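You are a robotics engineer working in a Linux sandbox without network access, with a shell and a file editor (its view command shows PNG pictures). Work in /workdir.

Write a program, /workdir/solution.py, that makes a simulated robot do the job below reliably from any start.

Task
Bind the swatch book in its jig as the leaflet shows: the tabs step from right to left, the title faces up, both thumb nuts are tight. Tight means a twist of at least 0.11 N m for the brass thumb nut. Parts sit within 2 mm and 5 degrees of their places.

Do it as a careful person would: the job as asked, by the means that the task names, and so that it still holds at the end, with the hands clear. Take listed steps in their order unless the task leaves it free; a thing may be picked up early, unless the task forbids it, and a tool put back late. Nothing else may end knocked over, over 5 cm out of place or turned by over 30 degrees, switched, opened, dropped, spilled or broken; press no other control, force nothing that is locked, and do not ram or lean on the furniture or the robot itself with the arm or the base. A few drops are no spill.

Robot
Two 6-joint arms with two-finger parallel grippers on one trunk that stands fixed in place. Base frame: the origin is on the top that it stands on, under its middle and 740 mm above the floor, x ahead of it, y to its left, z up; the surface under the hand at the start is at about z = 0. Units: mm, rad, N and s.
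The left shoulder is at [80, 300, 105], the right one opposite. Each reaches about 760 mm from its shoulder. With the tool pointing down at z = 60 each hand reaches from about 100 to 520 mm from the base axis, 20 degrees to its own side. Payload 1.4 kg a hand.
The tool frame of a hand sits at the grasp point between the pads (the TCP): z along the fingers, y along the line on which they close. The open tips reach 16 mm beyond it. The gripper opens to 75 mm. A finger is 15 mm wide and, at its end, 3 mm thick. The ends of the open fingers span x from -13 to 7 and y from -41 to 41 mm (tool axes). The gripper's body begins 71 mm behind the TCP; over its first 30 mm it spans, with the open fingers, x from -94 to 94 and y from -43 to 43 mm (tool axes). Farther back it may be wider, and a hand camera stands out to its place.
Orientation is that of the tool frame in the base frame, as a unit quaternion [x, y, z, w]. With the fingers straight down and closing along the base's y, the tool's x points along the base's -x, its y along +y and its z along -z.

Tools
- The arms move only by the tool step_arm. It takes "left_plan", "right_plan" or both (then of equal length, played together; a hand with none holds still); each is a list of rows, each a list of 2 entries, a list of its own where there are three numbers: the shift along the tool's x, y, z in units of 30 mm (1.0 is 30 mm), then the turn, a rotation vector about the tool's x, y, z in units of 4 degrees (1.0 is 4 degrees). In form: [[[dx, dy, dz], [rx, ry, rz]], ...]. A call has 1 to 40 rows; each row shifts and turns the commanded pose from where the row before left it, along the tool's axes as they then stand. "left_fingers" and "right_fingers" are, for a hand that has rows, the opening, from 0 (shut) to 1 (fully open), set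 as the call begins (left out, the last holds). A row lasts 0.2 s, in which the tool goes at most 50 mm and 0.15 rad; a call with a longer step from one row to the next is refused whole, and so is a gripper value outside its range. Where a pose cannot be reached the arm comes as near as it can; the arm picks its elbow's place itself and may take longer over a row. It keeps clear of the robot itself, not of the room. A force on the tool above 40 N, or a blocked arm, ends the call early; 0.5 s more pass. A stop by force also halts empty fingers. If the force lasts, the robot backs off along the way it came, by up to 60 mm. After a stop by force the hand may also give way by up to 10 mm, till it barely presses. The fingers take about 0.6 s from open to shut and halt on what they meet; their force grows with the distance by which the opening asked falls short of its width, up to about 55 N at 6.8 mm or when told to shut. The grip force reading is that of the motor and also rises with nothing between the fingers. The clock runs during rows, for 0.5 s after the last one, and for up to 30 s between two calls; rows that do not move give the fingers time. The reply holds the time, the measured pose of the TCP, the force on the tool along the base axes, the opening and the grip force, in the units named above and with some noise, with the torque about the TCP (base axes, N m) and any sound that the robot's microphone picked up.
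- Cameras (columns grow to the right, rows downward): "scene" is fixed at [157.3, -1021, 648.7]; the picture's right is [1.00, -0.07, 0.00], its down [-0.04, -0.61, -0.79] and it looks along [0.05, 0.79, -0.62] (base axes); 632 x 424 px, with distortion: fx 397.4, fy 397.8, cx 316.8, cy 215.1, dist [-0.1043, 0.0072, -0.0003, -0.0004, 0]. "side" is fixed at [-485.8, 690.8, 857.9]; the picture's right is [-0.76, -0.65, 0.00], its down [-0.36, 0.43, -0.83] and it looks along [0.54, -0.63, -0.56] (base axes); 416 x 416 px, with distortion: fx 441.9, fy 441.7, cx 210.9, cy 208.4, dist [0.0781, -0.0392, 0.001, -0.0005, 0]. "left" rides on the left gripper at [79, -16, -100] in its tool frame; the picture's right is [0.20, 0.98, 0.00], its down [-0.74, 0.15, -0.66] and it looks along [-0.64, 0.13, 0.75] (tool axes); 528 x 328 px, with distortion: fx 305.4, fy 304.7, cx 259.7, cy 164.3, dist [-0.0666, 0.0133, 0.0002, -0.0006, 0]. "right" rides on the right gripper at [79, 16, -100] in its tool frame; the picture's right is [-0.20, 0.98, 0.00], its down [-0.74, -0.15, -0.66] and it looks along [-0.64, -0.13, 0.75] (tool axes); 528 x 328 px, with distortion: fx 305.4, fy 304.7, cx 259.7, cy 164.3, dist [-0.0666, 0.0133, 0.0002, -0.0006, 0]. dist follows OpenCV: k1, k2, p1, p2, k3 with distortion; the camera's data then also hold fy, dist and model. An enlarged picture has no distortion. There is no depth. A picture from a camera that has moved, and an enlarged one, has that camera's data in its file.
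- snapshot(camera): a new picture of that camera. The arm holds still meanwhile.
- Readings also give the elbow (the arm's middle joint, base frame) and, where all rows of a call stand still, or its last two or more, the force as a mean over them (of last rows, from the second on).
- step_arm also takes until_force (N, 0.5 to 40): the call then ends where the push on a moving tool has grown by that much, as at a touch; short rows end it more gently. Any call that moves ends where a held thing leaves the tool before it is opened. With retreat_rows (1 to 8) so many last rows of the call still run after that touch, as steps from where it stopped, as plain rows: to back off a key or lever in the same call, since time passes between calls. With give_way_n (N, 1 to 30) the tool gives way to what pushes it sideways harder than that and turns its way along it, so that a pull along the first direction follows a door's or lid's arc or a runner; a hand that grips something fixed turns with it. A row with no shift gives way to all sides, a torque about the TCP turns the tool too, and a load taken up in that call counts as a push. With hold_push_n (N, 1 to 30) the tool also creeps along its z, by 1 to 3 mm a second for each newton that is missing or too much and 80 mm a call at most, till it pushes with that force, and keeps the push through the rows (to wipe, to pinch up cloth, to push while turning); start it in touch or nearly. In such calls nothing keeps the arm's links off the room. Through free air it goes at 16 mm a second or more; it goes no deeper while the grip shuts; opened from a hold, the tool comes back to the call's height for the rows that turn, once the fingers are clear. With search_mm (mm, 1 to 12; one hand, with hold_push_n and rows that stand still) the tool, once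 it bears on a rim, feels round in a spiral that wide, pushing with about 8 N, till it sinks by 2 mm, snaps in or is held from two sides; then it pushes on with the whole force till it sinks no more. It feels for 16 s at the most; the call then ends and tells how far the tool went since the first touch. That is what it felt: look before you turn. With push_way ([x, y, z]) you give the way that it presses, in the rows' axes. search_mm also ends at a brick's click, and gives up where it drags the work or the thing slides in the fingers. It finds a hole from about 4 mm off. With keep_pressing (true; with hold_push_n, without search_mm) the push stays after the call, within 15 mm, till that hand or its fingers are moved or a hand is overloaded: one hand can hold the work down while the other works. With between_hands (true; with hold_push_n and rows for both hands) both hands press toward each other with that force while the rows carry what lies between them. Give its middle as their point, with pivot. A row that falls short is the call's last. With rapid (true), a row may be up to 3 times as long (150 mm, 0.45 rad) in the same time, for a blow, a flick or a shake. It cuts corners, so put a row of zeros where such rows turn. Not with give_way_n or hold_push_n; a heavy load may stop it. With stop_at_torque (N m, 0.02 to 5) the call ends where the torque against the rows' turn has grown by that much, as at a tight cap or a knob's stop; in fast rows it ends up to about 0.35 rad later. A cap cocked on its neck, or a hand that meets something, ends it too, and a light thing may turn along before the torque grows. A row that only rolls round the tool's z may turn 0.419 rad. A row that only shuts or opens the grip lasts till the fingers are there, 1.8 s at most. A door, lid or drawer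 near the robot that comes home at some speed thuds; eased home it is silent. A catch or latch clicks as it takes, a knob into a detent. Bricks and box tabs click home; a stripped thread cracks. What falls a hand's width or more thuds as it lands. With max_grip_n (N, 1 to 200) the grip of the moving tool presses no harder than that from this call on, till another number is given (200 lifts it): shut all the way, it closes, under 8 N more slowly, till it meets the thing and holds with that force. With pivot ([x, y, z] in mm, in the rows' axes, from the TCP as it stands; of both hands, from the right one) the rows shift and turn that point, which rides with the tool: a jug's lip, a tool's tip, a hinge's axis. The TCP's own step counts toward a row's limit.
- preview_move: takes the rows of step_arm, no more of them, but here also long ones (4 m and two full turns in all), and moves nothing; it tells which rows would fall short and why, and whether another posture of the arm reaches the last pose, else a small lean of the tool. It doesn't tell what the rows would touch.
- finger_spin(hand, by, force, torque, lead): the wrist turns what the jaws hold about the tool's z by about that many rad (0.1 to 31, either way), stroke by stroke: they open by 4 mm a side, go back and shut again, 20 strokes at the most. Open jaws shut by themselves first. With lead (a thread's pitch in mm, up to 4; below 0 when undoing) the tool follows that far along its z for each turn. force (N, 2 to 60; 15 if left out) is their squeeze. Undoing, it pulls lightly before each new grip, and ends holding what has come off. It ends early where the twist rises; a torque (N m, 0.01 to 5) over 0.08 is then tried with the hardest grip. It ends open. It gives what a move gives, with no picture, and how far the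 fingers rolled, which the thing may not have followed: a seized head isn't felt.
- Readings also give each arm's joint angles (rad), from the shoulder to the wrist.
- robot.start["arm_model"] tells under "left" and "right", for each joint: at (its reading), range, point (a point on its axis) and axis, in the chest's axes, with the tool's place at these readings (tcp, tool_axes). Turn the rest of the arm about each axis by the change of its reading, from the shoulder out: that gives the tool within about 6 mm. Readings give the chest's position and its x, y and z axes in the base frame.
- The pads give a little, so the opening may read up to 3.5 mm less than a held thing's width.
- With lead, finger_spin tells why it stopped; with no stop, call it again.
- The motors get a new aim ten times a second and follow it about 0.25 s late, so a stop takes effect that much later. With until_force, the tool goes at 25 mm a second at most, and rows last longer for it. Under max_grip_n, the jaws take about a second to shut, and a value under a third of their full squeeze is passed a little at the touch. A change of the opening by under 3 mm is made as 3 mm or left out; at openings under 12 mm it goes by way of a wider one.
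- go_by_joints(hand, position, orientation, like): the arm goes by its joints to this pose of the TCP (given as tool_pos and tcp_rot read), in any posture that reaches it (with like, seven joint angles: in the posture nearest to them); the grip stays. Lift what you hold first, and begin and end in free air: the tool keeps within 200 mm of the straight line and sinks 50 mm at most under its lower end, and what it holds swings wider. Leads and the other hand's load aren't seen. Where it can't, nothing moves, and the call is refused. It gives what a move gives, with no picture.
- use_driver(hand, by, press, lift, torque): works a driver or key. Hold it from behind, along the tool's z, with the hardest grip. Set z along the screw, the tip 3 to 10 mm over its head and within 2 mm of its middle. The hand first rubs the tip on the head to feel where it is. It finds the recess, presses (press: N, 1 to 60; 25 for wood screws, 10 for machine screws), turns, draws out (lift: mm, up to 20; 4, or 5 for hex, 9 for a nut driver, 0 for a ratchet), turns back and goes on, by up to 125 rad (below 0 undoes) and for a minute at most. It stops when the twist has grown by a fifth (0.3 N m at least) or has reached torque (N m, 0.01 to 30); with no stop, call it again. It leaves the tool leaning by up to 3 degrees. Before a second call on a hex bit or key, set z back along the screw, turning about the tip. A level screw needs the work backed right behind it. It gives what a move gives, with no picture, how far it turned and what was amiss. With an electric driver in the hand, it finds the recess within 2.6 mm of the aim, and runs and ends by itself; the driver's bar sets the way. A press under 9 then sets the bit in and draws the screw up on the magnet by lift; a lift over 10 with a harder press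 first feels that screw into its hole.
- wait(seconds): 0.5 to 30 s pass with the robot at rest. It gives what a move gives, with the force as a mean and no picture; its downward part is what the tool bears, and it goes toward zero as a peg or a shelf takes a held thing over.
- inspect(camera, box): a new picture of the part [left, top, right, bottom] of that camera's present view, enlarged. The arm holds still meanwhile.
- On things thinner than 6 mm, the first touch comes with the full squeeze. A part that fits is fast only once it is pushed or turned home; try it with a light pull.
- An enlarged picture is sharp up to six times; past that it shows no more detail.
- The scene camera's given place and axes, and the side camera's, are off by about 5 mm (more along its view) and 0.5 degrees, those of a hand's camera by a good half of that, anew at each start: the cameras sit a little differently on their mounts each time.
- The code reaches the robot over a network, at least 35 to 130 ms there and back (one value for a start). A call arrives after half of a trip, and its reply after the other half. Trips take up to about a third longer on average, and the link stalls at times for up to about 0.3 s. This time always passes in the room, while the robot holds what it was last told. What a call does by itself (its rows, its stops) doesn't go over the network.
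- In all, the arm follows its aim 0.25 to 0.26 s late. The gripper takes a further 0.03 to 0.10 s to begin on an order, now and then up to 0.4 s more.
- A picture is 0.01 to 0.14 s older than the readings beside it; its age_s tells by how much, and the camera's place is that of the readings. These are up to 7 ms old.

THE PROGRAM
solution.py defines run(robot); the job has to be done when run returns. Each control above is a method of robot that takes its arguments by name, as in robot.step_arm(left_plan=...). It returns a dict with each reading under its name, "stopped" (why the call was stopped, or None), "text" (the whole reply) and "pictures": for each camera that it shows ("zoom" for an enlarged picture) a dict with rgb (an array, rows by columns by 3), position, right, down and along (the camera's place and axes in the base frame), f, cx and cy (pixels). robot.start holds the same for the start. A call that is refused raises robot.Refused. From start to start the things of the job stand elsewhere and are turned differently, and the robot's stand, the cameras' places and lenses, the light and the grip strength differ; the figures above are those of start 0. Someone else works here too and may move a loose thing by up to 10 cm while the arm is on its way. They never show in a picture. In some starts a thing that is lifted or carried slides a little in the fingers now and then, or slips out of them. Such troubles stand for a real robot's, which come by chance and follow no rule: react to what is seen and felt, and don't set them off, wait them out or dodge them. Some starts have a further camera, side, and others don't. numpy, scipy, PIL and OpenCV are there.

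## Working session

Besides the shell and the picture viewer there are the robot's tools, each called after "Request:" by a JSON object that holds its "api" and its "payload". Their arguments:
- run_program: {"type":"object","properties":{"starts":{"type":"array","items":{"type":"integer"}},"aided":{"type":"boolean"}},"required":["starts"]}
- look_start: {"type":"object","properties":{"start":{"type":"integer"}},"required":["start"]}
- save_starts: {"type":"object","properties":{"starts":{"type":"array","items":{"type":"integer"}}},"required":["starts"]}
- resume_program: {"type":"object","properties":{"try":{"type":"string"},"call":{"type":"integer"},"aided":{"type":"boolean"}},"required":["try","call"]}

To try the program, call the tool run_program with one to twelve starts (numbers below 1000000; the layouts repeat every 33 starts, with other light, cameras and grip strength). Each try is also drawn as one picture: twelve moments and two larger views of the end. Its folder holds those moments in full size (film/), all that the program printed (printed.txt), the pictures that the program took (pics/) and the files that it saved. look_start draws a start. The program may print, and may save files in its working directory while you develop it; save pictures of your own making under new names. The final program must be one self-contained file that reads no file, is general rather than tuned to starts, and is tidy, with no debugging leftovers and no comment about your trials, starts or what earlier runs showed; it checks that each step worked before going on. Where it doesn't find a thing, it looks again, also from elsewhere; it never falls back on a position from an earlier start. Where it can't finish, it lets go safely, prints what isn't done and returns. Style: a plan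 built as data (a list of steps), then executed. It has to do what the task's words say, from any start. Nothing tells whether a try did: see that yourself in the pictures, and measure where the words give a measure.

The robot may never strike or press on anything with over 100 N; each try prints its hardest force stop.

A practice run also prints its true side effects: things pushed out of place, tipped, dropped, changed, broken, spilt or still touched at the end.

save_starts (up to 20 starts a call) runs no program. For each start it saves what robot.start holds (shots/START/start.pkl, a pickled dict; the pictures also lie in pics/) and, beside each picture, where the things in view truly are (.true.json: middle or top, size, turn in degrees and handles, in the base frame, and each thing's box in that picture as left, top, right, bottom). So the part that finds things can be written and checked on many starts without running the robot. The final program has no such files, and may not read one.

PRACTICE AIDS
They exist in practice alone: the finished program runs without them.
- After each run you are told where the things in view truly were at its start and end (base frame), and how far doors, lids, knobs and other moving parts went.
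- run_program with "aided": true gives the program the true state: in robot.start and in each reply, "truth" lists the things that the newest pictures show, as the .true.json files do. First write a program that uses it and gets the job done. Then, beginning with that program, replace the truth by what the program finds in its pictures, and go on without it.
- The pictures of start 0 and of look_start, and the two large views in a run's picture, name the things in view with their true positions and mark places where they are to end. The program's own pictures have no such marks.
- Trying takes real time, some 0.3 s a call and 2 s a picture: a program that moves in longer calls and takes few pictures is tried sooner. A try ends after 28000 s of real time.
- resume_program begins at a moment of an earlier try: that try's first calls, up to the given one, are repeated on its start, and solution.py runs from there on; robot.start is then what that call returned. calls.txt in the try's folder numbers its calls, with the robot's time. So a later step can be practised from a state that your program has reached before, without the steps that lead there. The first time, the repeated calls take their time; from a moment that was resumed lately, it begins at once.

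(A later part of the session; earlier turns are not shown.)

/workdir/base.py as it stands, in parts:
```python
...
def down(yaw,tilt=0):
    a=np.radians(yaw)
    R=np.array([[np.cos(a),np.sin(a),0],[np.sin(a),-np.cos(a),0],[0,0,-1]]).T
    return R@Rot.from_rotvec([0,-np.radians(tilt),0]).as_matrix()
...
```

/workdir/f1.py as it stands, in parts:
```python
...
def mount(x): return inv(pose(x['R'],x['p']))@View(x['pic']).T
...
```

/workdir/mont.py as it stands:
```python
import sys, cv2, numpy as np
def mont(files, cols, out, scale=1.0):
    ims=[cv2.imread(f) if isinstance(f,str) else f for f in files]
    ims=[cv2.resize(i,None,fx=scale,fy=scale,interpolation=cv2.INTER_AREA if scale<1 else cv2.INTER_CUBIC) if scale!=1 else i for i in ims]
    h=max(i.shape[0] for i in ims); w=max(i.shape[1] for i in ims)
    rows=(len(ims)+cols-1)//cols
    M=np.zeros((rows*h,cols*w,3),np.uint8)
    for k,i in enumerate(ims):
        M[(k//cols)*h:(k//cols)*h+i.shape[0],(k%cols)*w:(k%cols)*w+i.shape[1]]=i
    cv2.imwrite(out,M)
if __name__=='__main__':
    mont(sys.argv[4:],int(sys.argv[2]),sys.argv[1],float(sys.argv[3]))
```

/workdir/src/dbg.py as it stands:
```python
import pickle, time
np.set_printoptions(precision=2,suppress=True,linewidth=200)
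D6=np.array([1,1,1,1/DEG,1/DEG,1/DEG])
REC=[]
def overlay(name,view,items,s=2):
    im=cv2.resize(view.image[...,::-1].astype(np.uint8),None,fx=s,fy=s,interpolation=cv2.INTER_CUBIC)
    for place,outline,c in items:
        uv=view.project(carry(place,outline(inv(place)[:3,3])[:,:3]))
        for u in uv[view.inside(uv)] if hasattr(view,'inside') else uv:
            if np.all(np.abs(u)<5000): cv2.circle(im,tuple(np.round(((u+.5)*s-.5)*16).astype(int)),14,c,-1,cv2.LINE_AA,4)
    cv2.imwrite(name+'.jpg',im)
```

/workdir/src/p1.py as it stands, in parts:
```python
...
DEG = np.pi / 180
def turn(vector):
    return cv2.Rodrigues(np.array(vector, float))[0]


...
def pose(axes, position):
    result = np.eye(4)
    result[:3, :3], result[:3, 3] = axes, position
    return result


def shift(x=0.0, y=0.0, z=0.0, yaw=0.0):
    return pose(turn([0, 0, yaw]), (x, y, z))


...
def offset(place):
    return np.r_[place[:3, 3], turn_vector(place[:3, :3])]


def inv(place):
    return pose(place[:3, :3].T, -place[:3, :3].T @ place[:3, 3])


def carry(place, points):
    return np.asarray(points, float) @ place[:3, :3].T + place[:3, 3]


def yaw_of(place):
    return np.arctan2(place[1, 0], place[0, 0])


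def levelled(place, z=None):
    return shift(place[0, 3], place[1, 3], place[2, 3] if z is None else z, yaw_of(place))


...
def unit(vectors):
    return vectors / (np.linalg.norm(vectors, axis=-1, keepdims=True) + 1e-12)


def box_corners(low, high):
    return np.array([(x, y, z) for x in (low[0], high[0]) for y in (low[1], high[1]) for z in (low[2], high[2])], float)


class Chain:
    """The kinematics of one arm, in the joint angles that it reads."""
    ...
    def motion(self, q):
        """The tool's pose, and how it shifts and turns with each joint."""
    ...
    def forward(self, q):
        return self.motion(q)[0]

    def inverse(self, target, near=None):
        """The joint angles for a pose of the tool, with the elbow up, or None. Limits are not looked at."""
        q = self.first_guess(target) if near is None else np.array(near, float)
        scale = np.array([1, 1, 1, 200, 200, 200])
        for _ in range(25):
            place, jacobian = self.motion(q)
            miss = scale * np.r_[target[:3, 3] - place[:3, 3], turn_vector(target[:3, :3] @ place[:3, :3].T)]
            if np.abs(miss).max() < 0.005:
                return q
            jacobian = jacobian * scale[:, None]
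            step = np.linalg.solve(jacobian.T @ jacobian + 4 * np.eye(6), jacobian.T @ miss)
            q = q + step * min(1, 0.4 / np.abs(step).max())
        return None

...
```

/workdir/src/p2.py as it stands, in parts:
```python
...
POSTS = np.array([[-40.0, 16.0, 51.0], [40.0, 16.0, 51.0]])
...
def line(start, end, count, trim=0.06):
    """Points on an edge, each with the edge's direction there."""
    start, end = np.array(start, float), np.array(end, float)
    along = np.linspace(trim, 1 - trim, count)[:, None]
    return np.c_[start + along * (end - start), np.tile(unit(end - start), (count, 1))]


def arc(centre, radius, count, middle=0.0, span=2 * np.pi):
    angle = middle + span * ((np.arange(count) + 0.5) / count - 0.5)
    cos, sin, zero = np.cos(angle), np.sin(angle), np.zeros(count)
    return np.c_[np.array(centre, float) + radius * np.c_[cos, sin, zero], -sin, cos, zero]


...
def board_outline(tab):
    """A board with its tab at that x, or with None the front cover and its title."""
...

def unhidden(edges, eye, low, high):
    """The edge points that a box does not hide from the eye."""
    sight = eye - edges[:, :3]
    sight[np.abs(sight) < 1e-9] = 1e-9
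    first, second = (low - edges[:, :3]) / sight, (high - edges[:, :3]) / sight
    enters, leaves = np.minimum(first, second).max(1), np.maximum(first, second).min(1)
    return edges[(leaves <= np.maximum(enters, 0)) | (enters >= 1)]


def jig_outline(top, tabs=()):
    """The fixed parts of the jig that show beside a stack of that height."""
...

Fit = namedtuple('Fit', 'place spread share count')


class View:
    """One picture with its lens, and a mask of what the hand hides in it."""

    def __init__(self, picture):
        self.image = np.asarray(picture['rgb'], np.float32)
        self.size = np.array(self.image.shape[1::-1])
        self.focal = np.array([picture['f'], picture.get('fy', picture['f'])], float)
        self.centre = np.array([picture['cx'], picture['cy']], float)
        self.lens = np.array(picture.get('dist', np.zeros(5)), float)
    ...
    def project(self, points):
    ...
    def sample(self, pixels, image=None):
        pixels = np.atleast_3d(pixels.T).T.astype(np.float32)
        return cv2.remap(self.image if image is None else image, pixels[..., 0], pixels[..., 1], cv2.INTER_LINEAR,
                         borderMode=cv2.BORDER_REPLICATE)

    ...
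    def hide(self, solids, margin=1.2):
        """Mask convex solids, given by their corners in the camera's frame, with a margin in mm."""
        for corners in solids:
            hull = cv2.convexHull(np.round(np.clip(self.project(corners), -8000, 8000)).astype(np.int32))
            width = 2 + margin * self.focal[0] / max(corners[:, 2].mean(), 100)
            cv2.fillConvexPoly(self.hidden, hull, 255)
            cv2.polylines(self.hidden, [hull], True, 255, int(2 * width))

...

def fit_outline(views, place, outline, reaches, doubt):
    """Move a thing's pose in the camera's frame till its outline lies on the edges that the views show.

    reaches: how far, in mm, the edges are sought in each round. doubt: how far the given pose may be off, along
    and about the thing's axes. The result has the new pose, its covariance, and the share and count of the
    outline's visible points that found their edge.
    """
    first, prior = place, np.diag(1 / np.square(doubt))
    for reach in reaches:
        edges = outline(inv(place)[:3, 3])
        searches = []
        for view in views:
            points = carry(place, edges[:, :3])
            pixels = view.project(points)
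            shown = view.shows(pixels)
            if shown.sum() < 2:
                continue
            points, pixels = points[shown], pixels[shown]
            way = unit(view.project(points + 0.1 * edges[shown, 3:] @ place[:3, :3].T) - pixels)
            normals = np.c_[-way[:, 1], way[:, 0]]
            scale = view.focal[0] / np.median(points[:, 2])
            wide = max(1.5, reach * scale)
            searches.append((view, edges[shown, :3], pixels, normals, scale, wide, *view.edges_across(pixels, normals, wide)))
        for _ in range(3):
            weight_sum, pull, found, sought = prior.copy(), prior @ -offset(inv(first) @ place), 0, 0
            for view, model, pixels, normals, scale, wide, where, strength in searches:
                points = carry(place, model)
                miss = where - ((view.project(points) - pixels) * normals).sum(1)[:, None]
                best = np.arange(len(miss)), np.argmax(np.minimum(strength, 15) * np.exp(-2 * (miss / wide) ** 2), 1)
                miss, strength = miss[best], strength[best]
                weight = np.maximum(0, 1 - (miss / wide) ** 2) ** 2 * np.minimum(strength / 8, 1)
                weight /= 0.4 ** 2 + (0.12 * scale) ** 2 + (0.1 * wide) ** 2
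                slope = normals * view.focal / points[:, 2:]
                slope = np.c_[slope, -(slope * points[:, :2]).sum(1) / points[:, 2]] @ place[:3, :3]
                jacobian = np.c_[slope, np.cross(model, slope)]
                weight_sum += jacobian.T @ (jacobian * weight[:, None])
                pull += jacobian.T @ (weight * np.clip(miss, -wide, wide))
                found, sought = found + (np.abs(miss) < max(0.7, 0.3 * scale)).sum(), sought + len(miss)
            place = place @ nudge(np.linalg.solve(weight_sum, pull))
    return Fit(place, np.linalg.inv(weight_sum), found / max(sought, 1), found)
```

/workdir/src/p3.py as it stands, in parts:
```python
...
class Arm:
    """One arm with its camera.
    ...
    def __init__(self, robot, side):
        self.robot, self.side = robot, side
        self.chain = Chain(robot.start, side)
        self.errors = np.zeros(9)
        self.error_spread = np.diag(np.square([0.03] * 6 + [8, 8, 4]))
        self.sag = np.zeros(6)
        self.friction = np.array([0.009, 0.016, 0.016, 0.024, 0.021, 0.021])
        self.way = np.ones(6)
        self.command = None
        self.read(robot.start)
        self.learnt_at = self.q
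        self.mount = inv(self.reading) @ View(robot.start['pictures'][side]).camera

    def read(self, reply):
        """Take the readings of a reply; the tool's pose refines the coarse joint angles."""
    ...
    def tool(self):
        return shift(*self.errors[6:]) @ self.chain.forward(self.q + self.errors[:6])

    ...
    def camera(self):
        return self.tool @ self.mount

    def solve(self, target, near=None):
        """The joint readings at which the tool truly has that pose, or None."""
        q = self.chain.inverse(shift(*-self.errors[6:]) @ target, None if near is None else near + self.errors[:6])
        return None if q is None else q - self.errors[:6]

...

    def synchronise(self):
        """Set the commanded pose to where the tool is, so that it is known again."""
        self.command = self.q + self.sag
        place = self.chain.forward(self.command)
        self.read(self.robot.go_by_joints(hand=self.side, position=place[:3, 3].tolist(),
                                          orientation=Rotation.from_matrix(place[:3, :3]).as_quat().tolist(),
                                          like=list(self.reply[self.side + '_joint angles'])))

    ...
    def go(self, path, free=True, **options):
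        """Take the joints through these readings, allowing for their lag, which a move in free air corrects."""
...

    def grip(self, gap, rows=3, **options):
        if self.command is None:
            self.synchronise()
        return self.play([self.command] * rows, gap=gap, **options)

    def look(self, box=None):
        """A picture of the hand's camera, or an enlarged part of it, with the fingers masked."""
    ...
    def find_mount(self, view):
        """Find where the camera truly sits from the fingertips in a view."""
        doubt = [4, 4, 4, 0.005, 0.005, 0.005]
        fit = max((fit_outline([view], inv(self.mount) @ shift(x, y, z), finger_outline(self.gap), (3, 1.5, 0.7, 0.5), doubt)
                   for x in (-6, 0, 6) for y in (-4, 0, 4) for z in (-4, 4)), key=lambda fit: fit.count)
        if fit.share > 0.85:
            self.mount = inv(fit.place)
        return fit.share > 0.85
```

View /workdir/v/m.png

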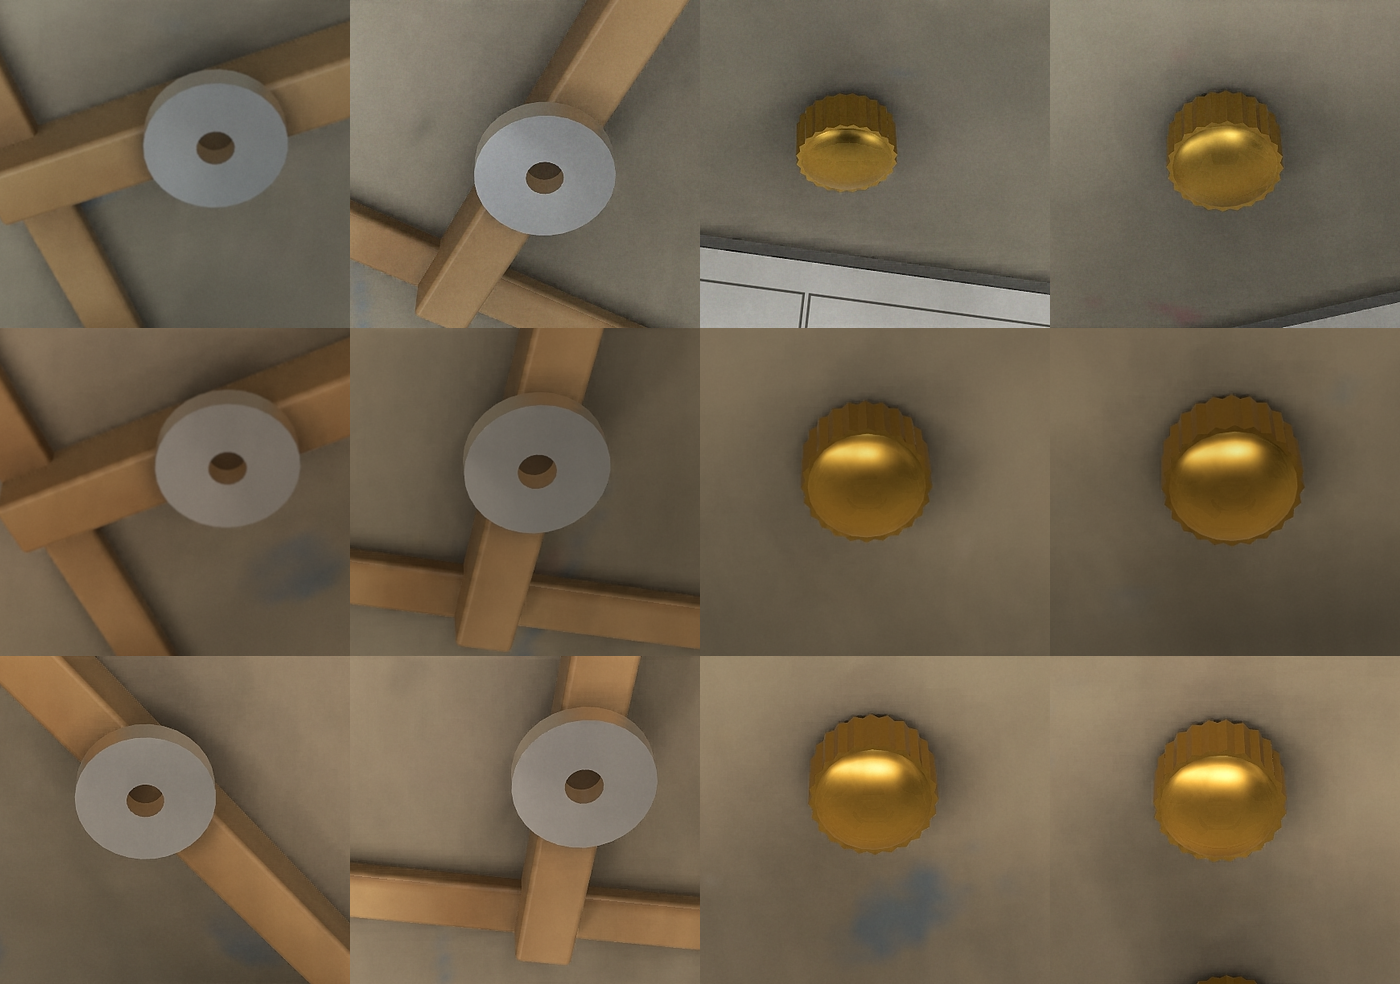

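```bash
cd /workdir/src; python3 - <<'E'
s=open('p1.py').read()
a=s.index("    def inverse(self, target"); 
s=s[:a]+'''    def inverse(self, targets):
        """The joint angles, elbow up, for one pose of the tool or for many; NaN where the arm is too short."""
        def flat(vectors, outward):
            return (vectors[..., :2] * outward).sum(-1) + 1j * vectors[..., 2]

        def angles(tool):
            centre = (tool @ np.r_[wrist, 1])[..., :3] - (*self.foot, 0)
            outward = unit(centre[..., :2])
            across = np.stack([-outward[..., 1], outward[..., 0], 0 * outward[..., 0]], -1)
            x, z = tool[..., :3, 0], tool[..., :3, 2]
            swing = unit(np.cross(across, z))
            return (flat(centre, outward), np.arctan2(outward[..., 1], outward[..., 0]), np.angle(-flat(swing, outward)),
                    np.arcsin((z * across).sum(-1)), np.arctan2((x * np.cross(z, swing)).sum(-1), (x * swing).sum(-1)))

        wrist = carry(inv(self.tool), self.points[5] + self.axes[5] * ((self.points[4] - self.points[5]) @ self.axes[5]))
        centre0, *home = angles(self.tool)
        centre, *wanted = angles(targets)
        bearing, pitch, sway, roll = (new - old for new, old in zip(wanted, home))
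        shoulder, elbow, hand = flat(self.points[1:4] - (*self.foot, 0), np.array([np.cos(home[0]), np.sin(home[0])]))
        span = centre + (hand - centre0) * np.exp(1j * pitch) - shoulder
        upper, fore = abs(elbow - shoulder), abs(hand - elbow)
        with np.errstate(invalid='ignore'):
            arm = upper * np.exp(1j * (np.angle(span) + np.arccos((upper ** 2 + abs(span) ** 2 - fore ** 2) / (2 * upper * abs(span)))))
            first, second = np.angle(arm / (elbow - shoulder)), np.angle((span - arm) / (hand - elbow))
        signs = np.sign([self.axes[0, 2], 1, 1, 1, self.axes[4] @ np.cross(self.axes[1], self.tool[:3, 2]), self.axes[5] @ self.tool[:3, 2]])
        q = self.zero + signs * np.stack([bearing, -first, first - second, second - pitch, -sway, roll], -1)
        return (q + np.pi) % (2 * np.pi) - np.pi

    def slack(self, q):
        """How far the joints are from their nearest limit."""
        return np.nan_to_num(np.minimum(q - self.limits[0], self.limits[1] - q).min(-1), nan=-1.0)


'''
open('p1.py','w').write(s)
s=open('p2.py').read()
s=s.replace("Fit = namedtuple('Fit', 'place spread share count')","Fit = namedtuple('Fit', 'place change prior spread share count')")
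s=s.replace('''def fit_outline(views, place, outline, reaches, doubt):''','''def fit_outline(views, expected, outline, reaches, doubt, start=None):''')
s=s.replace('''    reaches: how far, in mm, the edges are sought in each round. doubt: how far the given pose may be off, along
    and about the thing's axes. The result has the new pose, its covariance, and the share and count of the
    outline's visible points that found their edge.
    """
    first, prior = place, np.diag(1 / np.square(doubt))''','''    reaches: how far, in mm, the edges are sought in each round. doubt: the covariance of the expected pose, along
    and about the thing's axes. The result has the new pose, its covariance, and the share and count of the
    outline's visible points that found their edge.
    """
    place, prior = expected if start is None else start, np.linalg.inv(doubt)''')
s=s.replace("inv(first) @ place","inv(expected) @ place")
s=s.replace("weight /= 0.4 ** 2 + (0.12 * scale) ** 2 + (0.1 * wide) ** 2","weight /= 0.6 ** 2 + (0.2 * scale) ** 2 + (0.1 * wide) ** 2")
s=s.replace("return Fit(place, np.linalg.inv(weight_sum), found / max(sought, 1), found)","return Fit(place, offset(inv(expected) @ place), doubt, np.linalg.inv(weight_sum), found / max(sought, 1), found)")
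s=s.replace('''def unhidden(''','''def washer_outline(eye):
    return np.vstack([arc((0, 0, WASHER[2]), WASHER[0] / 2, 40), arc((0, 0, WASHER[2]), 2.9, 20)])


def nut_outline(eye):
    facing, radius = np.arctan2(eye[1], eye[0]), 9.7
    flank = radius * unit(np.cross((0, 0, 1), eye))
    return np.vstack([arc((0, 0, 0), radius, 24, facing, 3), arc((0, 0, 10), radius, 24, facing + np.pi, 3),
                      line(flank, flank + (0, 0, 10), 4), line(-flank, -flank + (0, 0, 10), 4)])


def unhidden(''')
s=s.replace("POSTS = ","WASHER = np.array([22.0, 22.0, 4.0])\nNUT = np.array([20.0, 20.0, 12.0])\nPOSTS = ")
s=s.replace("class View:",'''def variances(*sigmas):
    return np.diag(np.square(sigmas))


class View:''')
open('p2.py','w').write(s)
s=open('p3.py').read()
a=s.index("    def solve(self"); b=s.index("    def synchronise")
s=s[:a]+'''    def solve(self, targets):
        """The joint readings at which the tool truly has a pose."""
        return self.chain.inverse(shift(*-self.errors[6:]) @ targets) - self.errors[:6]

    def sensitivity(self, place):
        """How a fixed thing seems to shift and turn, in its own axes, with each of the arm's errors."""
        jacobian = self.chain.motion(self.q + self.errors[:6])[1]
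        jacobian[:3] += np.cross(jacobian[3:].T, place[:3, 3] - self.tool[:3, 3]).T
        return -np.kron(np.eye(2), place[:3, :3].T) @ np.c_[jacobian, np.eye(6, 3)]

    def measure(self, views, place, outline, reaches, looseness):
        """Fit a thing that is expected at a place in the room, give or take its own looseness."""
        moved = np.minimum(np.abs(self.q - self.measured_at).max(), 1)
        self.measured_at = self.q
        self.error_spread = self.error_spread + moved * variances(*[0.003] * 6, 0.5, 0.5, 0.5)
        effect = self.sensitivity(place)
        doubt = effect @ (self.error_spread + variances(*[0.001] * 6, 0.1, 0.1, 0.1)) @ effect.T + variances(*looseness)
        return fit_outline(views, inv(self.camera) @ place, outline, reaches, doubt)

    def learn(self, fit):
        """Correct the offsets by a fit that measure gave, and tell where that thing is."""
        if fit.change @ np.linalg.solve(fit.prior, fit.change) < 40:
            gain = self.error_spread @ self.sensitivity(self.camera @ fit.place).T @ np.linalg.inv(fit.prior)
            self.errors = self.errors + gain @ fit.change
            self.error_spread = self.error_spread - gain @ (fit.prior - fit.spread) @ gain.T
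        return self.camera @ fit.place

'''+s[b:]
s=s.replace("self.learnt_at = self.q\n        self.mount","self.measured_at = self.q\n        self.mount").replace("np.diag(np.square([0.03] * 6 + [8, 8, 4]))","variances(*[0.03] * 6, 12, 12, 4)")
s=s.replace("doubt = [4, 4, 4, 0.005, 0.005, 0.005]","doubt = variances(4, 4, 4, 0.005, 0.005, 0.005)")
s=s.replace("    def grip(self",'''    def overhead(self, target, height):
        """Joint readings with the tool at least that high over a pose; it leans outward where it must."""
        q = self.solve(shift(z=max(0, height - target[2, 3])) @ target)
        if np.isnan(q).any():
            q = self.solve(target) - (0, (height - target[2, 3]) / 400, 0, 0, 0, 0)
        return np.clip(q, self.chain.limits[0] + 0.04, self.chain.limits[1] - 0.04)

    def travel(self, target, height=90, **options):
        """Up, across and down to a pose."""
        return self.go([self.overhead(self.tool, height), self.overhead(target, height), self.overhead(target, 0)], **options)

    def settle(self, target):
        """Come down to a pose from just above it, every joint turning the way it will turn further down."""
        goal = self.solve(target)
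        above = self.solve(shift(z=6) @ target)
        way = np.where([0, 1, 1, 1, 0, 0], np.sign(goal - above), 1)
        return self.go([above - way * (0.012, 0.006, 0.006, 0.012, 0.012, 0.012), goal], speed=6)

    def grip(self''')
open('p3.py','w').write(s)
E
cd ..; cat > t2.py <<'E'
exec(open('src/p1.py').read()+open('src/p2.py').read())
import pickle,time
np.set_printoptions(precision=2,suppress=True,linewidth=200)
rng=np.random.default_rng(0)
for s in (0,4,6,20):
  st=pickle.load(open(f'shots/{s}/start.pkl','rb'))
  for side in ('left','right'):
    K=Chain(st,side); Q=rng.uniform([-1.4,-.3,1.2,0.2,.9,-2],[1.4,.9,2.4,1.5,2.2,2],(200,6)); T=np.array([K.forward(q) for q in Q]); t=time.time(); q=K.inverse(T); t=time.time()-t
    print(s,side,np.abs(q-Q).max(0)*1000,t,np.abs([offset(inv(a)@K.forward(b))[:3] for a,b in zip(T,q)]).max(0),K.inverse(T[0])-q[0],K.inverse(shift(900)@T[0]))
E
python3 t2.py; python3 -c "
import pickle;d=pickle.load(open('/workdir/shots/0/start.pkl','rb'));print(d['arm_model']['left'])"
```

```text
0 left [0.03 0.08 0.09 0.14 0.09 0.05] 0.0007386207580566406 [0.02 0.02 0.03] [ 0.  0. -0.  0.  0.  0.] [0.1   nan  nan  nan 1.67 1.67]
0 right [0.04 0.15 0.17 0.22 0.08 0.09] 0.0006265640258789062 [0.03 0.02 0.04] [0. 0. 0. 0. 0. 0.] [-0.14   nan   nan   nan  1.72  0.98]
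4 left [0.07 0.07 0.08 0.07 0.15 0.09] 0.0006170272827148438 [0.03 0.02 0.03] [0. 0. 0. 0. 0. 0.] [-0.06   nan   nan   nan  1.21  2.03]
4 right [0.08 0.14 0.17 0.19 0.19 0.12] 0.0006041526794433594 [0.03 0.04 0.05] [0. 0. 0. 0. 0. 0.] [-0.2    nan   nan   nan  1.68  1.5 ]
6 left [0.03 0.04 0.08 0.13 0.07 0.07] 0.0006031990051269531 [0.01 0.01 0.02] [0. 0. 0. 0. 0. 0.] [ 0.24   nan   nan   nan  1.79 -0.27]
6 right [0.08 0.03 0.05 0.13 0.14 0.1 ] 0.0006248950958251953 [0.02 0.02 0.01] [0. 0. 0. 0. 0. 0.] [0.15  nan  nan  nan 1.89 1.5 ]
20 left [0.08 0.15 0.17 0.18 0.25 0.19] 0.0006196498870849609 [0.04 0.04 0.05] [ 0.  0. -0.  0.  0.  0.] [-0.09   nan   nan   nan  1.35 -1.02]
20 right [0.01 0.04 0.06 0.09 0.06 0.04] 0.0006210803985595703 [0.01 0.01 0.01] [0. 0. 0. 0. 0. 0.] [-0.08   nan   nan   nan  1.13  2.32]
{'at': [0.00925, 0.43284, 0.0, 1.33448, 1.37567, 1.55299, 0.0199], 'range': [[-2.58309, 3.01942], [-1.53589, 2.05949], [0.0, 0.0], [0.03491, 3.05433], [-1.53589, 1.53589], [0.03491, 3.10669], [-2.05949, 2.05949]], 'point': [[60.0, 300.0, -40.9], [80.0, 299.8, 0.0], [80.0, 299.8, 0.0], [190.7, 298.8, 239.7], [442.7, 296.4, 250.7], [482.1, 296.1, 176.7], [442.6, 295.8, 141.4]], 'axis': [[0.0, 0.0, -1.0], [0.0093, 1.0, 0.0], [0.0, 0.0, 0.0], [0.0093, 1.0, 0.0], [0.0093, 1.0, 0.0], [1.0, -0.0093, -0.0013], [0.0015, 0.0178, 0.9998]], 'slides': [False, False, False, False, False, False, False], 'tcp': [398.4, 293.0, 10.5], 'tool_axes': [[-0.9999, -0.0105, 0.0016], [-0.0105, 0.9998, -0.0178], [-0.0015, -0.0178, -0.9998]]}
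```

```bash
cd /workdir/src; cat > e7.py <<'E'
DOWN=pose(np.diag([1.,-1,-1]),(0,0,0))
G_,R_=(0,255,0),(0,0,255)
def run(robot):
    T={t['name'].split()[0]:t for t in robot.start['truth']}
    A=Arm(robot,'right'); print(A.find_mount(View(robot.start['pictures']['right'])))
    def above(t,z): return shift(z=z)@t
    jig=shift(264,-220,0,-np.pi/2); FIX=[.05]*3+[.0005]*3
    def pr(n,f): print(n,f.change*D6,'%.2f'%f.share,f.count,'sd',np.sqrt(np.diag(f.spread))*D6,'m%.0f'%(f.change@np.linalg.solve(f.prior,f.change)))
    def seejig(views,top=11,rs=(3,1.5,.7)):
        f=A.measure(views,jig,jig_outline(top),rs,FIX); pr('jig',f); return A.learn(f),f
    def zoom(v,p,w=88):
        u=v.project(p); h=w*328/528; l=np.clip(u[0]-w/2,0,528-w); t=np.clip(u[1]-h/2,0,328-h); return A.look([l,t,l+w,t+h])
    A.travel(shift(240,-220,110,np.pi)@DOWN); v=A.look(); p=inv(A.camera)@jig
    f=max((fit_outline([v],pose(turn([a,b,0]),(0,0,0))@p,jig_outline(11),(6,4,2,1),variances(15,15,15,.06,.06,.06)) for a in (-.06,-.03,0,.03,.06) for b in (-.06,-.03,0,.03,.06)),key=lambda f:f.count)
    g=A.measure([v],jig,jig_outline(11),(1,),FIX); g=fit_outline([v],p,jig_outline(11),(2,1),g.prior,f.place); pr('first',g); A.learn(g)
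    for k,t in enumerate((jig@shift(45,0,100)@DOWN,jig@shift(15,6,80)@DOWN,jig@shift(-40,16,75,-np.pi/2)@DOWN,jig@shift(-15,6,75,np.pi)@DOWN)):
        A.travel(t); A.settle(t); v=A.look(); J,f=seejig([v])
        for i in range(2):
            z=zoom(v,carry(f.place,POSTS[i]-(0,0,4))); REC.append(('post',i,z,f.place))
    b=T['blue']; W=shift(*b['centre'][:2],12,b['yaw']*DEG)@shift(0,6); out=board_outline(33.5)
    def see(W,out,z,rs=(6,3,1.5,.7),zoomed=False,name=None):
        v=A.look(); W=levelled(W,z); f=A.measure([v],W,out,rs,[8,8,.3,.002,.002,.05])
        if zoomed:
            v=zoom(v,f.place[:3,3],130); W=levelled(A.camera@f.place,z); f=A.measure([v],W,out,(1.5,1),[8,8,.3,.002,.002,.05])
        pr('see',f)
        if name: overlay(name,v,[(f.place,out,G_)],1)
        return levelled(A.learn(f))
    def inhand(H,out,name,zoomed=False,rs=(3,1.5,.7)):
        v=A.look()
        if zoomed: v=zoom(v,(inv(A.mount)@H)[:3,3],130)
        f=fit_outline([v],inv(A.mount)@H,out,rs,variances(2,.5,2,.01,.05,.02)); pr('hand',f); overlay(name,v,[(f.place,out,G_)],1); return A.mount@f.place
    G=shift(-15,0,16-2,np.pi)@DOWN
    A.travel(W@shift(-40,0,80,np.pi)@DOWN); W=see(W,out,12); A.settle(above(W@G,12)); W=see(W,out,12)
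    A.go([A.solve(W@G)],speed=8); A.grip(0,5); A.go([A.solve(above(W@G,30))],speed=15); H=inhand(inv(G),out,'a')
    W=shift(150,-110,0,-0.3); A.travel(above(W@inv(H),20)); t=W@inv(H); A.go([A.solve(t)],speed=6,free=False); print('down',A.tool[:3,3]-t[:3,3],A.reply['right_ft_force'])
    A.grip(60); A.go([A.solve(above(t,40))],speed=15)
    for press in (2,0):
        W=see(W,out,0,name='b'); G=shift(-15,0,16,np.pi)@DOWN; A.settle(above(W@G,10)); W=see(W,out,0)
        A.go([A.solve(above(W@G,-press))],speed=5,free=False); print('pinch',A.tool[:3,3]-(W@G)[:3,3],A.reply['right_ft_force']); A.grip(0,5); print(A.gap,A.tool[:3,3]-(W@G)[:3,3])
        A.go([A.solve(above(W@G,30))],speed=15); H=inhand(inv(G),out,'c'); t=W@inv(H); A.settle(above(t,8)); A.go([A.solve(t)],speed=6,free=False); A.grip(60); A.go([A.solve(above(t,40))],speed=15)
    def round_thing(c,z,out,tips,yaw,name):
        W=shift(*c[:2],z,yaw); G=shift(0,0,16+tips)@DOWN
        A.travel(above(W@G,35),gap=50); W=see(W,out,z,(5,3,1.5),True,name+'0'); W=shift(*W[:3,3],yaw); A.settle(above(W@G,12)); W=see(W,out,z,(3,1.5),True,name+'1'); W=shift(*W[:3,3],yaw)
        A.go([A.solve(W@G)],speed=6); print('at',A.tool[:3,3]-(W@G)[:3,3]); A.grip(0,5); print(A.gap); A.go([A.solve(above(W@G,30))],speed=15)
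        return inhand(inv(G),out,name+'2',True,(2,1,.7))
    def onto(H,post,yaw,out,name,size):
        t=jig@shift(*POSTS[post]+(0,0,3),yaw)@inv(H); A.travel(above(t,10))
        for it in range(6):
            A.settle(t); v=A.look(); hp=inv(A.mount)@H; v.hide([carry(hp,box_corners(size*(-.5,-.5,0),size*(.5,.5,1)))]); J,f=seejig([v])
            e=(inv(J)@A.tool@H)[:3,3]-POSTS[post]; print('err',e); t=J@shift(*POSTS[post]+(0,0,3),yaw)@inv(H)
            if np.linalg.norm(e[:2])<.5: break
        overlay(name,v,[(f.place,jig_outline(11),R_),(hp,out,G_)],1); overlay(name+'z',zoom(v,hp[:3,3],130),[(f.place,jig_outline(11),R_),(hp,out,G_)],1)
        return A.tool
    c=[t['centre'] for t in robot.start['truth'] if 'washer' in t['name'] and t['centre'][1]<-300][0]
    H=round_thing(c,12,washer_outline,0,np.arctan2(-300-c[1],60-c[0]),'w')
    t0=onto(H,0,-70*DEG,washer_outline,'w3',WASHER)
    for d in (4,8,14,30,40):
        A.go([A.solve(above(t0,-d))],speed=5,free=False); print(d,A.tool[:3,3]-t0[:3,3],A.reply['right_ft_force'])
    inhand(H,washer_outline,'w4',True); A.grip(35); A.go([A.solve(above(t0,30))],speed=15)
    c=T['brass']['centre']; H=round_thing(c,0,nut_outline,2.5,np.arctan2(-300-c[1],60-c[0]),'n')
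    t0=onto(H,1,-70*DEG,nut_outline,'n3',NUT)
    for d in (3,6,9):
        A.go([A.solve(above(t0,-d))],speed=3,free=False); print(d,A.tool[:3,3]-t0[:3,3],A.reply['right_ft_force'])
    for k in range(3):
        r=robot.finger_spin(hand='right',by=[6,25,25][k],force=20,torque=0.15,lead=0.8); A.read(r); print(r['text'].split('left_tool')[0],[x for x in r if 'left' not in x and 'right' not in x],A.tool[:3,3]-t0[:3,3],yaw_of(A.tool)/DEG,A.gap)
        if k==0: print(r['text'])
        v=A.look(); overlay('s%d'%k,zoom(v,(inv(A.mount)@H)[:3,3],160),[],1)
    pickle.dump(REC,open('rec.pkl','wb'),protocol=4) if 0 else pickle.dump([(a,b,c.__dict__,d) for a,b,c,d in REC],open('rec.pkl','wb'))
E
cat p1.py p2.py p3.py dbg.py e7.py > ../solution.py
```

```text
(no output)
```

Request:
{"api": "run_program", "payload": {"starts": [8], "aided": true}}

```text
start 8: the program ran to its end; ended at 267 s after 122 calls; force stops 0; side effects: swatch back is still touched; picture: runs/011_start8/film.png
truly, at the start (base frame, mm): black swatch board middle [133.0, -565.0, 14.0], turned -158.0 degrees; purple swatch board middle [228.0, 81.0, 14.0], turned 165.0 degrees; blue swatch board middle [278.0, -435.0, 14.0], turned 21.0 degrees; teal swatch board middle [399.0, 21.0, 14.0], turned -14.0 degrees; green swatch board middle [104.0, -484.0, 14.0], turned -160.0 degrees; yellow swatch board middle [251.0, 164.0, 14.0], turned 167.0 degrees; orange swatch board middle [307.0, -516.0, 14.0], turned 18.0 degrees; red swatch board middle [202.0, -14.0, 14.0], turned -17.0 degrees; white swatch board middle [166.0, -657.0, 14.0], turned 19.0 degrees; brown front cover middle [423.0, 110.0, 14.0], turned -17.0 degrees; silver washer middle [329.0, -43.0, 14.0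], turned -105.0 degrees; silver washer middle [287.0, -608.0, 14.0], turned -70.0 degrees; brass thumb nut middle [394.0, -208.0, 6.0], turned -68.0 degrees; brass thumb nut middle [343.0, -215.0, 6.0], turned 136.0 degrees; back cover middle [264.0, -220.0, 30.0], turned -90.0 degrees; leaflet middle [645.0, -231.0, 133.0], turned -91.0 degrees
truly, at the end (base frame, mm): black swatch board middle [133.0, -565.0, 14.0], turned -158.0 degrees; purple swatch board middle [228.0, 81.0, 14.0], turned 165.0 degrees; blue swatch board middle [149.0, -124.0, 6.0], turned -17.0 degrees; teal swatch board middle [399.0, 21.0, 14.0], turned -14.0 degrees; green swatch board middle [104.0, -484.0, 14.0], turned -160.0 degrees; yellow swatch board middle [251.0, 164.0, 14.0], turned 167.0 degrees; orange swatch board middle [307.0, -516.0, 14.0], turned 18.0 degrees; red swatch board middle [202.0, -14.0, 14.0], turned -17.0 degrees; white swatch board middle [166.0, -657.0, 14.0], turned 19.0 degrees; brown front cover middle [423.0, 110.0, 14.0], turned -17.0 degrees; silver washer middle [329.0, -43.0, 14.0], turned -105.0 degrees; silver washer middle [287.0, -608.0, 14.0], turned -70.0 degrees; brass thumb nut middle [394.0, -208.0, 6.0], turned -68.0 degrees; brass thumb nut middle [303.0, -232.0, 14.0], turned -110.0 degrees; back cover middle [264.0, -220.0, 30.0], turned -90.0 degrees; slatted rest middle [313.0, 51.0, 6.0], turned -105.0 degrees
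.  ] 0.14 3 sd [1.08 0.25 1.6  0.57 2.78 1.15] m1
see [ 0.47  0.71 -0.67 -0.02 -0.08 -2.06] 0.41 23 sd [0.28 0.1  0.57 0.17 0.21 2.68] m1
see [-0.36 -0.03 -3.24 -0.   -0.46  1.81] 0.88 49 sd [0.23 0.08 0.35 0.18 0.22 2.54] m15
at [ 0.28 -0.77  0.94]
18.6
hand [-0.15  0.42 -2.83 -0.06 -2.37 -0.  ] 1.00 29 sd [0.49 0.13 0.55 0.57 2.03 1.15] m3
jig [-0.36  0.56 -0.34  0.26 -0.37  0.3 ] 0.39 74 sd [0.1  0.14 0.18 0.13 0.09 0.1 ] m10
err [1.25 1.46 2.81]
jig [-0.37  1.68 -0.03  0.2  -0.28  0.34] 0.37 74 sd [0.09 0.1  0.15 0.12 0.08 0.08] m24
err [-1.13 -1.9   2.8 ]
jig [-0.09  0.79  0.05  0.05 -0.15  0.08] 0.35 69 sd [0.09 0.1  0.14 0.11 0.08 0.08] m6
err [-0.25  0.64  2.26]
jig [ 0.17  0.36  0.15  0.04 -0.16  0.04] 0.34 67 sd [0.1  0.1  0.14 0.11 0.07 0.08] m4
err [ 1.57 -0.44  2.61]
jig [-0.14  0.45 -0.    0.02 -0.09  0.01] 0.41 81 sd [0.08 0.1  0.14 0.1  0.07 0.07] m3
err [-0.89  0.33  3.52]
jig [-0.06  0.33 -0.01 -0.04  0.01 -0.14] 0.36 72 sd [0.09 0.1  0.14 0.1  0.07 0.07] m3
err [ 0.95 -1.27  2.43]
3 [ 1.27  0.09 -1.73] [-0.4, -1.5, 4.6]
6 [ 1.04  1.01 -1.94] [0.1, -1.9, 6.6]
9 [ 1.25  0.26 -2.01] [2.8, 0.2, 11.0]
time_s: 163.6
 ['stopped', 'text', 'time_s', 'chest position', 'chest axes', 'fingers rolled', 'strokes', 'truth', 'pictures'] [ 1.53 -2.08 -6.23] 81.43187136875592 3.8
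time_s: 163.6
left_tool_pos: [398.6, 292.6, 105.2]
left_tcp_rot: [-0.005, 1.0, -0.009, -0.001]
left_ft_force: [-0.6, -0.1, -0.4]
left_mean force: [0.14, 0.04, 0.06]
left_wrist_torque: [0.0, 0.01, 0.0]
left_finger_gap: 74.9
left_grasp_force: 0.1
left_joint angles: [0.01, 0.435, 0.0, 1.374, 1.337, 1.553, 0.021]
left_elbow: [191.0, 299.0, 345.1]
right_tool_pos: [281.8, -255.7, 59.8]
right_tcp_rot: [0.762, 0.648, -0.015, -0.004]
right_ft_force: [-0.2, -0.1, 0.7]
right_mean force: [-0.01, 0.08, 1.07]
right_wrist_torque: [-0.01, -0.06, 0.0]
right_finger_gap: 3.8
right_grasp_force: 20.8
right_joint angles: [0.014, -0.161, 0.0, 2.231, 1.1, 1.583, 1.745]
right_elbow: [37.8, -300.0, 366.0]
chest position: [0.1, 0.0, 104.9]
chest axes: [[1.0, 0.0, 0.0], [0.0, 1.0, 0.0], [0.0, 0.0, 1.0]]
fingers rolled: 1.92
strokes: 2
stopped: the grip shut on nothing
time_s: 238.0
 ['stopped', 'text', 'time_s', 'chest position', 'chest axes', 'fingers rolled', 'strokes', 'truth', 'pictures'] [  0.25  -6.22 -36.89] 64.36537944563402 74.9
time_s: 267.2
 ['stopped', 'text', 'time_s', 'chest position', 'chest axes', 'fingers rolled', 'strokes', 'truth', 'pictures'] [ -0.95 -11.69 -41.45] 63.20158940999889 3.8
```

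```bash
cd /workdir/runs/011_start8; head -48 printed.txt | cut -c1-150; tail -12 calls.txt | cut -c1-200; python3 ../../mont.py ../../v/m.png 3 1 b.jpg c.jpg w1.jpg w2.jpg w3.jpg w4.jpg n1.jpg n2.jpg n3.jpg n3z.jpg s0.jpg s1.jpg
```

```text
True
first [ 2.8  -4.62 -2.78 -1.7  -0.2  -1.22] 0.87 228 sd [0.05 0.08 0.13 0.15 0.1  0.07] m1
jig [-0.37 -0.22 -1.49 -0.39  0.26  0.32] 0.86 222 sd [0.14 0.05 0.2  0.12 0.11 0.05] m9
jig [ 0.84  1.04  0.45 -0.21 -0.15 -0.17] 0.86 168 sd [0.14 0.06 0.2  0.1  0.1  0.05] m14
jig [ 2.   -0.4  -0.78 -0.35  0.22  0.17] 0.54 124 sd [0.11 0.11 0.19 0.12 0.1  0.09] m12
jig [ 0.87  0.45  0.63 -0.06 -0.15 -0.46] 0.59 135 sd [0.26 0.05 0.2  0.1  0.12 0.05] m5
see [-0.12 -1.51 -1.02  0.16  0.1   1.46] 0.18 24 sd [0.59 0.13 0.63 0.26 0.23 0.16] m1
see [-9.23 -2.21 -0.66 -0.    0.03 -2.71] 0.29 34 sd [1.02 0.08 0.74 0.26 0.25 0.16] m3
hand [ 1.99 -0.38 -1.17  0.09  0.94 -1.52] 0.95 77 sd [0.14 0.06 0.18 0.36 0.12 0.07] m4
down [0.55 0.81 6.72] [-1.3, -0.4, 10.4]
see [ 0.3   0.95  8.59  1.24 -1.19  0.05] 0.68 81 sd [0.21 0.06 0.3  0.34 0.21 0.08] m49
see [-0.42 -0.96  8.5   1.09 -2.23  0.22] 0.86 105 sd [0.18 0.05 0.22 0.28 0.14 0.06] m77
pinch [ 0.76  1.15 -1.03] [-2.2, 1.4, 2.5]
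42.9 [ 1.34  1.85 -1.13]
hand [ 0.35 -0.18  0.39 -0.09 -2.83 -0.86] 0.99 75 sd [0.18 0.07 0.23 0.4  0.14 0.08] m2
see [ 0.07 -1.55  9.04  1.09 -1.82 -0.06] 0.92 111 sd [0.19 0.05 0.3  0.3  0.18 0.07] m63
see [-0.16  0.75  8.54  1.63 -2.13  0.03] 0.84 102 sd [0.18 0.05 0.23 0.33 0.15 0.06] m62
pinch [-0.33  0.56 -0.01] [2.6, -1.1, 3.7]
42.6 [ 0.37  1.32 -0.06]
hand [ 0.8  -0.04 -0.86 -0.13 -2.63 -0.13] 0.99 77 sd [0.18 0.07 0.23 0.36 0.13 0.07] m1
see [-0.4   0.36 -1.42  0.01 -0.12  0.  ] 0.10 6 sd [1.22 0.37 2.25 0.36 0.49 2.9 ] m0
see [ 0.6   0.13  1.27 -0.    0.14 -0.  ] 0.12 7 sd [1.14 0.43 1.85 0.36 0.46 2.9 ] m0
at [ 0.28 -0.41  1.94]
0.0
hand [ 0.9   0.78  2.16 -0.08 -0.68  0.  ] 0.17 4 sd [0.94 0.33 1.3  0.57 2.36 1.15] m4
jig [-0.73  1.49 -1.07  0.02 -0.08 -0.01] 0.91 156 sd [0.06 0.08 0.12 0.15 0.09 0.08] m1
err [-1.17  1.23  4.83]
jig [ 0.31 -0.44 -0.52 -0.13 -0.14  0.13] 0.86 149 sd [0.05 0.07 0.11 0.12 0.07 0.07] m4
err [-1.69  1.73  5.18]
jig [ 0.2  -0.13 -0.33 -0.08 -0.07 -0.03] 0.89 150 sd [0.05 0.07 0.1  0.1  0.06 0.06] m1
err [ 0.23 -0.44  3.94]
4 [ 0.14  0.06 -0.18] [2.6, -0.4, 8.5]
8 [ 0.12  0.16 -0.25] [3.0, 0.1, 10.2]
14 [ 0.04  0.26 -0.53] [3.7, 0.4, 15.9]
30 [-1.46 -0.49 -2.06] [3.9, 0.2, 26.4]
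40 [-1.87 -0.66 -4.02] [2.3, -0.3, 31.4]
hand [-1.25 -0.24  0.58  0.04 -0.81  0.  ] 0.14 3 sd [1.08 0.25 1.6  0.57 2.78 1.15] m1
see [ 0.47  0.71 -0.67 -0.02 -0.08 -2.06] 0.41 23 sd [0.28 0.1  0.57 0.17 0.21 2.68] m1
see [-0.36 -0.03 -3.24 -0.   -0.46  1.81] 0.88 49 sd [0.23 0.08 0.35 0.18 0.22 2.54] m15
at [ 0.28 -0.77  0.94]
18.6
hand [-0.15  0.42 -2.83 -0.06 -2.37 -0.  ] 1.00 29 sd [0.49 0.13 0.55 0.57 2.03 1.15] m3
jig [-0.36  0.56 -0.34  0.26 -0.37  0.3 ] 0.39 74 sd [0.1  0.14 0.18 0.13 0.09 0.1 ] m10
err [1.25 1.46 2.81]
jig [-0.37  1.68 -0.03  0.2  -0.28  0.34] 0.37 74 sd [0.09 0.1  0.15 0.12 0.08 0.08] m24
err [-1.13 -1.9   2.8 ]
jig [-0.09  0.79  0.05  0.05 -0.15  0.08] 0.35 69 sd [0.09 0.1  0.14 0.11 0.08 0.08] m6
err [-0.25  0.64  2.26]
111 141.4 s step_arm
112 142.7 s step_arm
113 143.9 s step_arm
114 163.6 s finger_spin
115 163.7 s snapshot
116 163.8 s inspect
117 238.0 s finger_spin
118 238.1 s snapshot
119 238.2 s inspect
120 267.2 s finger_spin
121 267.3 s snapshot
122 267.4 s inspect
```

View /workdir/v/m.png

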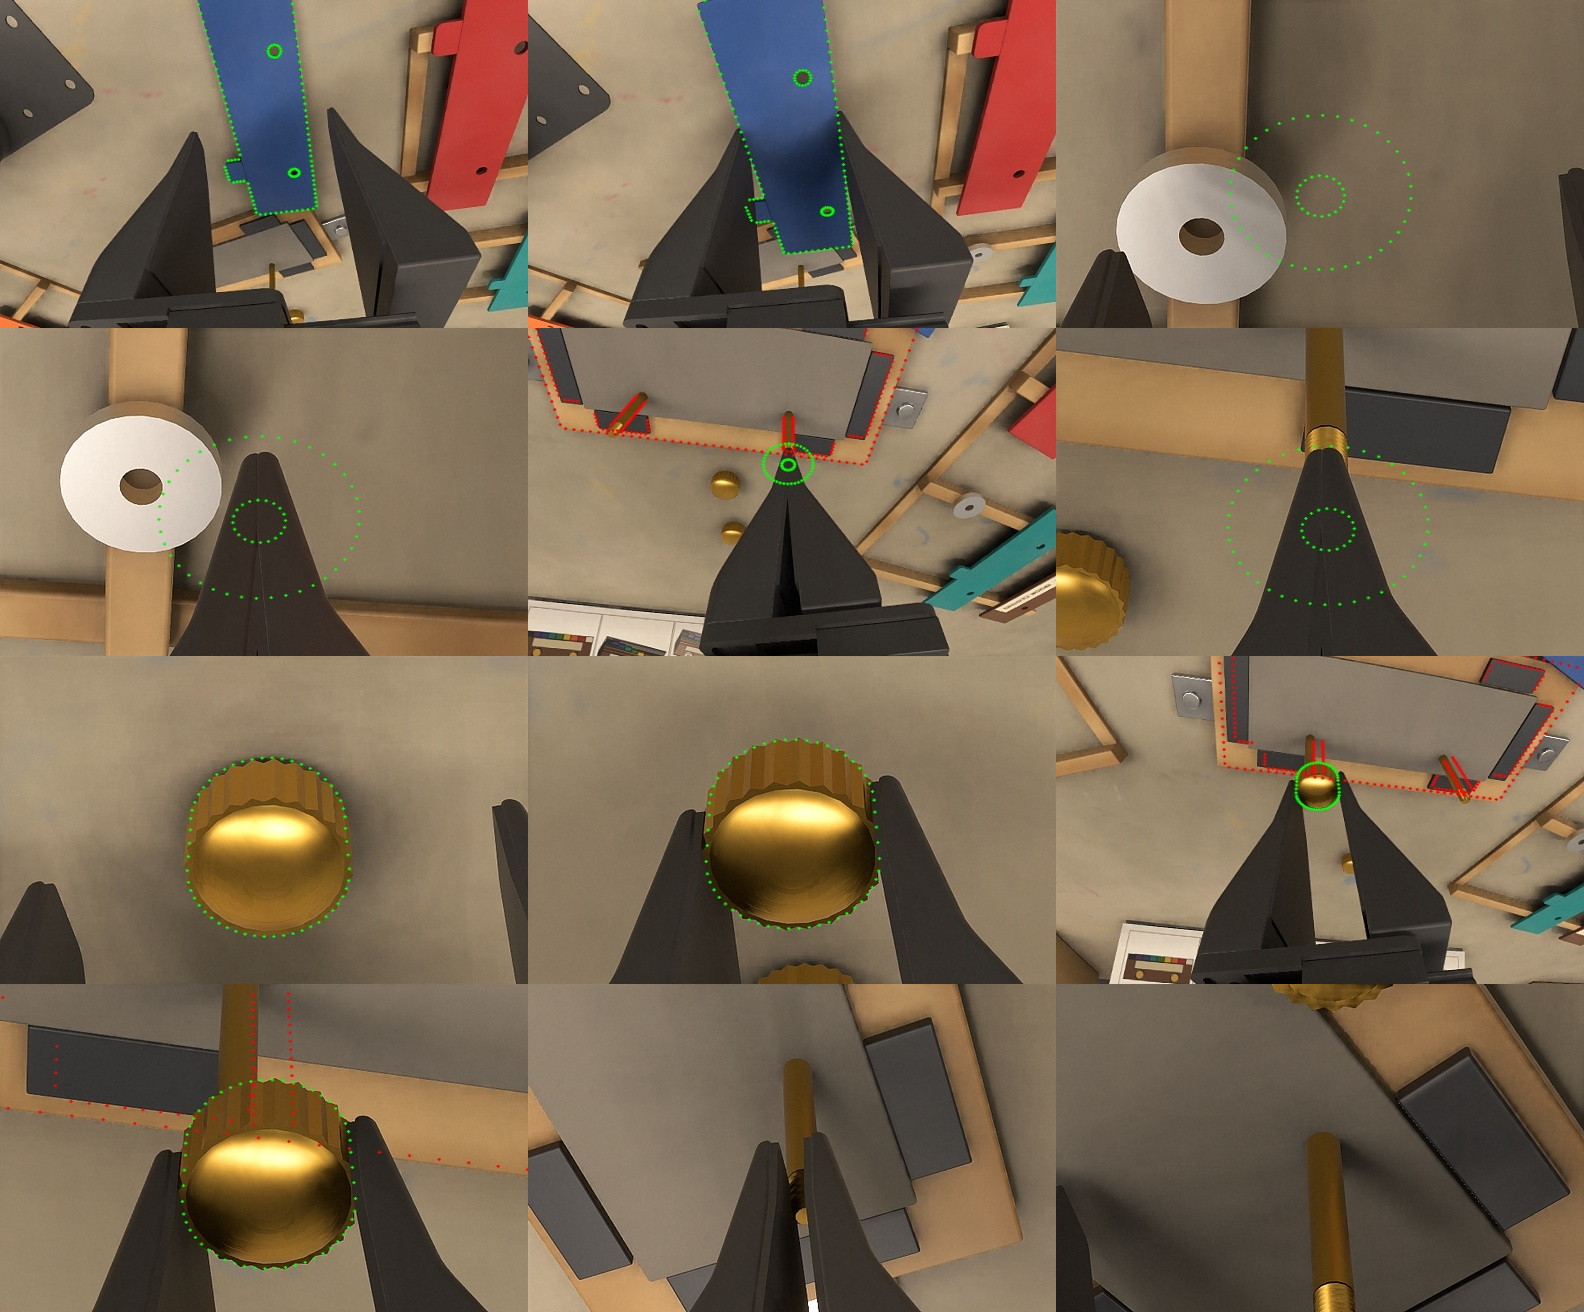

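```bash
cd /workdir; cat > t3.py <<'E'
exec(open('src/p1.py').read()+open('src/p2.py').read())
import pickle
from mont import mont
ims=[]
for n,i,d,P in pickle.load(open('runs/011_start8/rec.pkl','rb')):
    v=View.__new__(View); v.__dict__=d; eye=inv(P)[:3,3]; a=unit(np.cross((0,0,1),eye-POSTS[i])); 
    X,Z=np.meshgrid(np.arange(-6,6,1/32),np.arange(56,38,-1/32))
    pts=POSTS[i]*(1,1,0)+X[...,None]*a+Z[...,None]*(0,0,1)
    s=unit(eye-POSTS[i]); up=np.cross(s,a); up*=np.sign(up[2])
    pts=POSTS[i]+X[...,None]*a+(Z[...,None]-51)*up
    im=np.clip(v.sample(v.project(carry(P,pts)))[...,::-1]*1.3,0,255).astype(np.uint8).copy()
    im[::32,::8]=255; im[5*32,::2]=255; im[::2,6*32]=255
    cv2.putText(im,'%.0f'%(np.arccos(s[2])/DEG),(5,20),0,.7,(0,255,0),2); ims.append(im)
mont(ims,4,'v/m.png')
E
python3 t3.py
```

```text
(no output)
```

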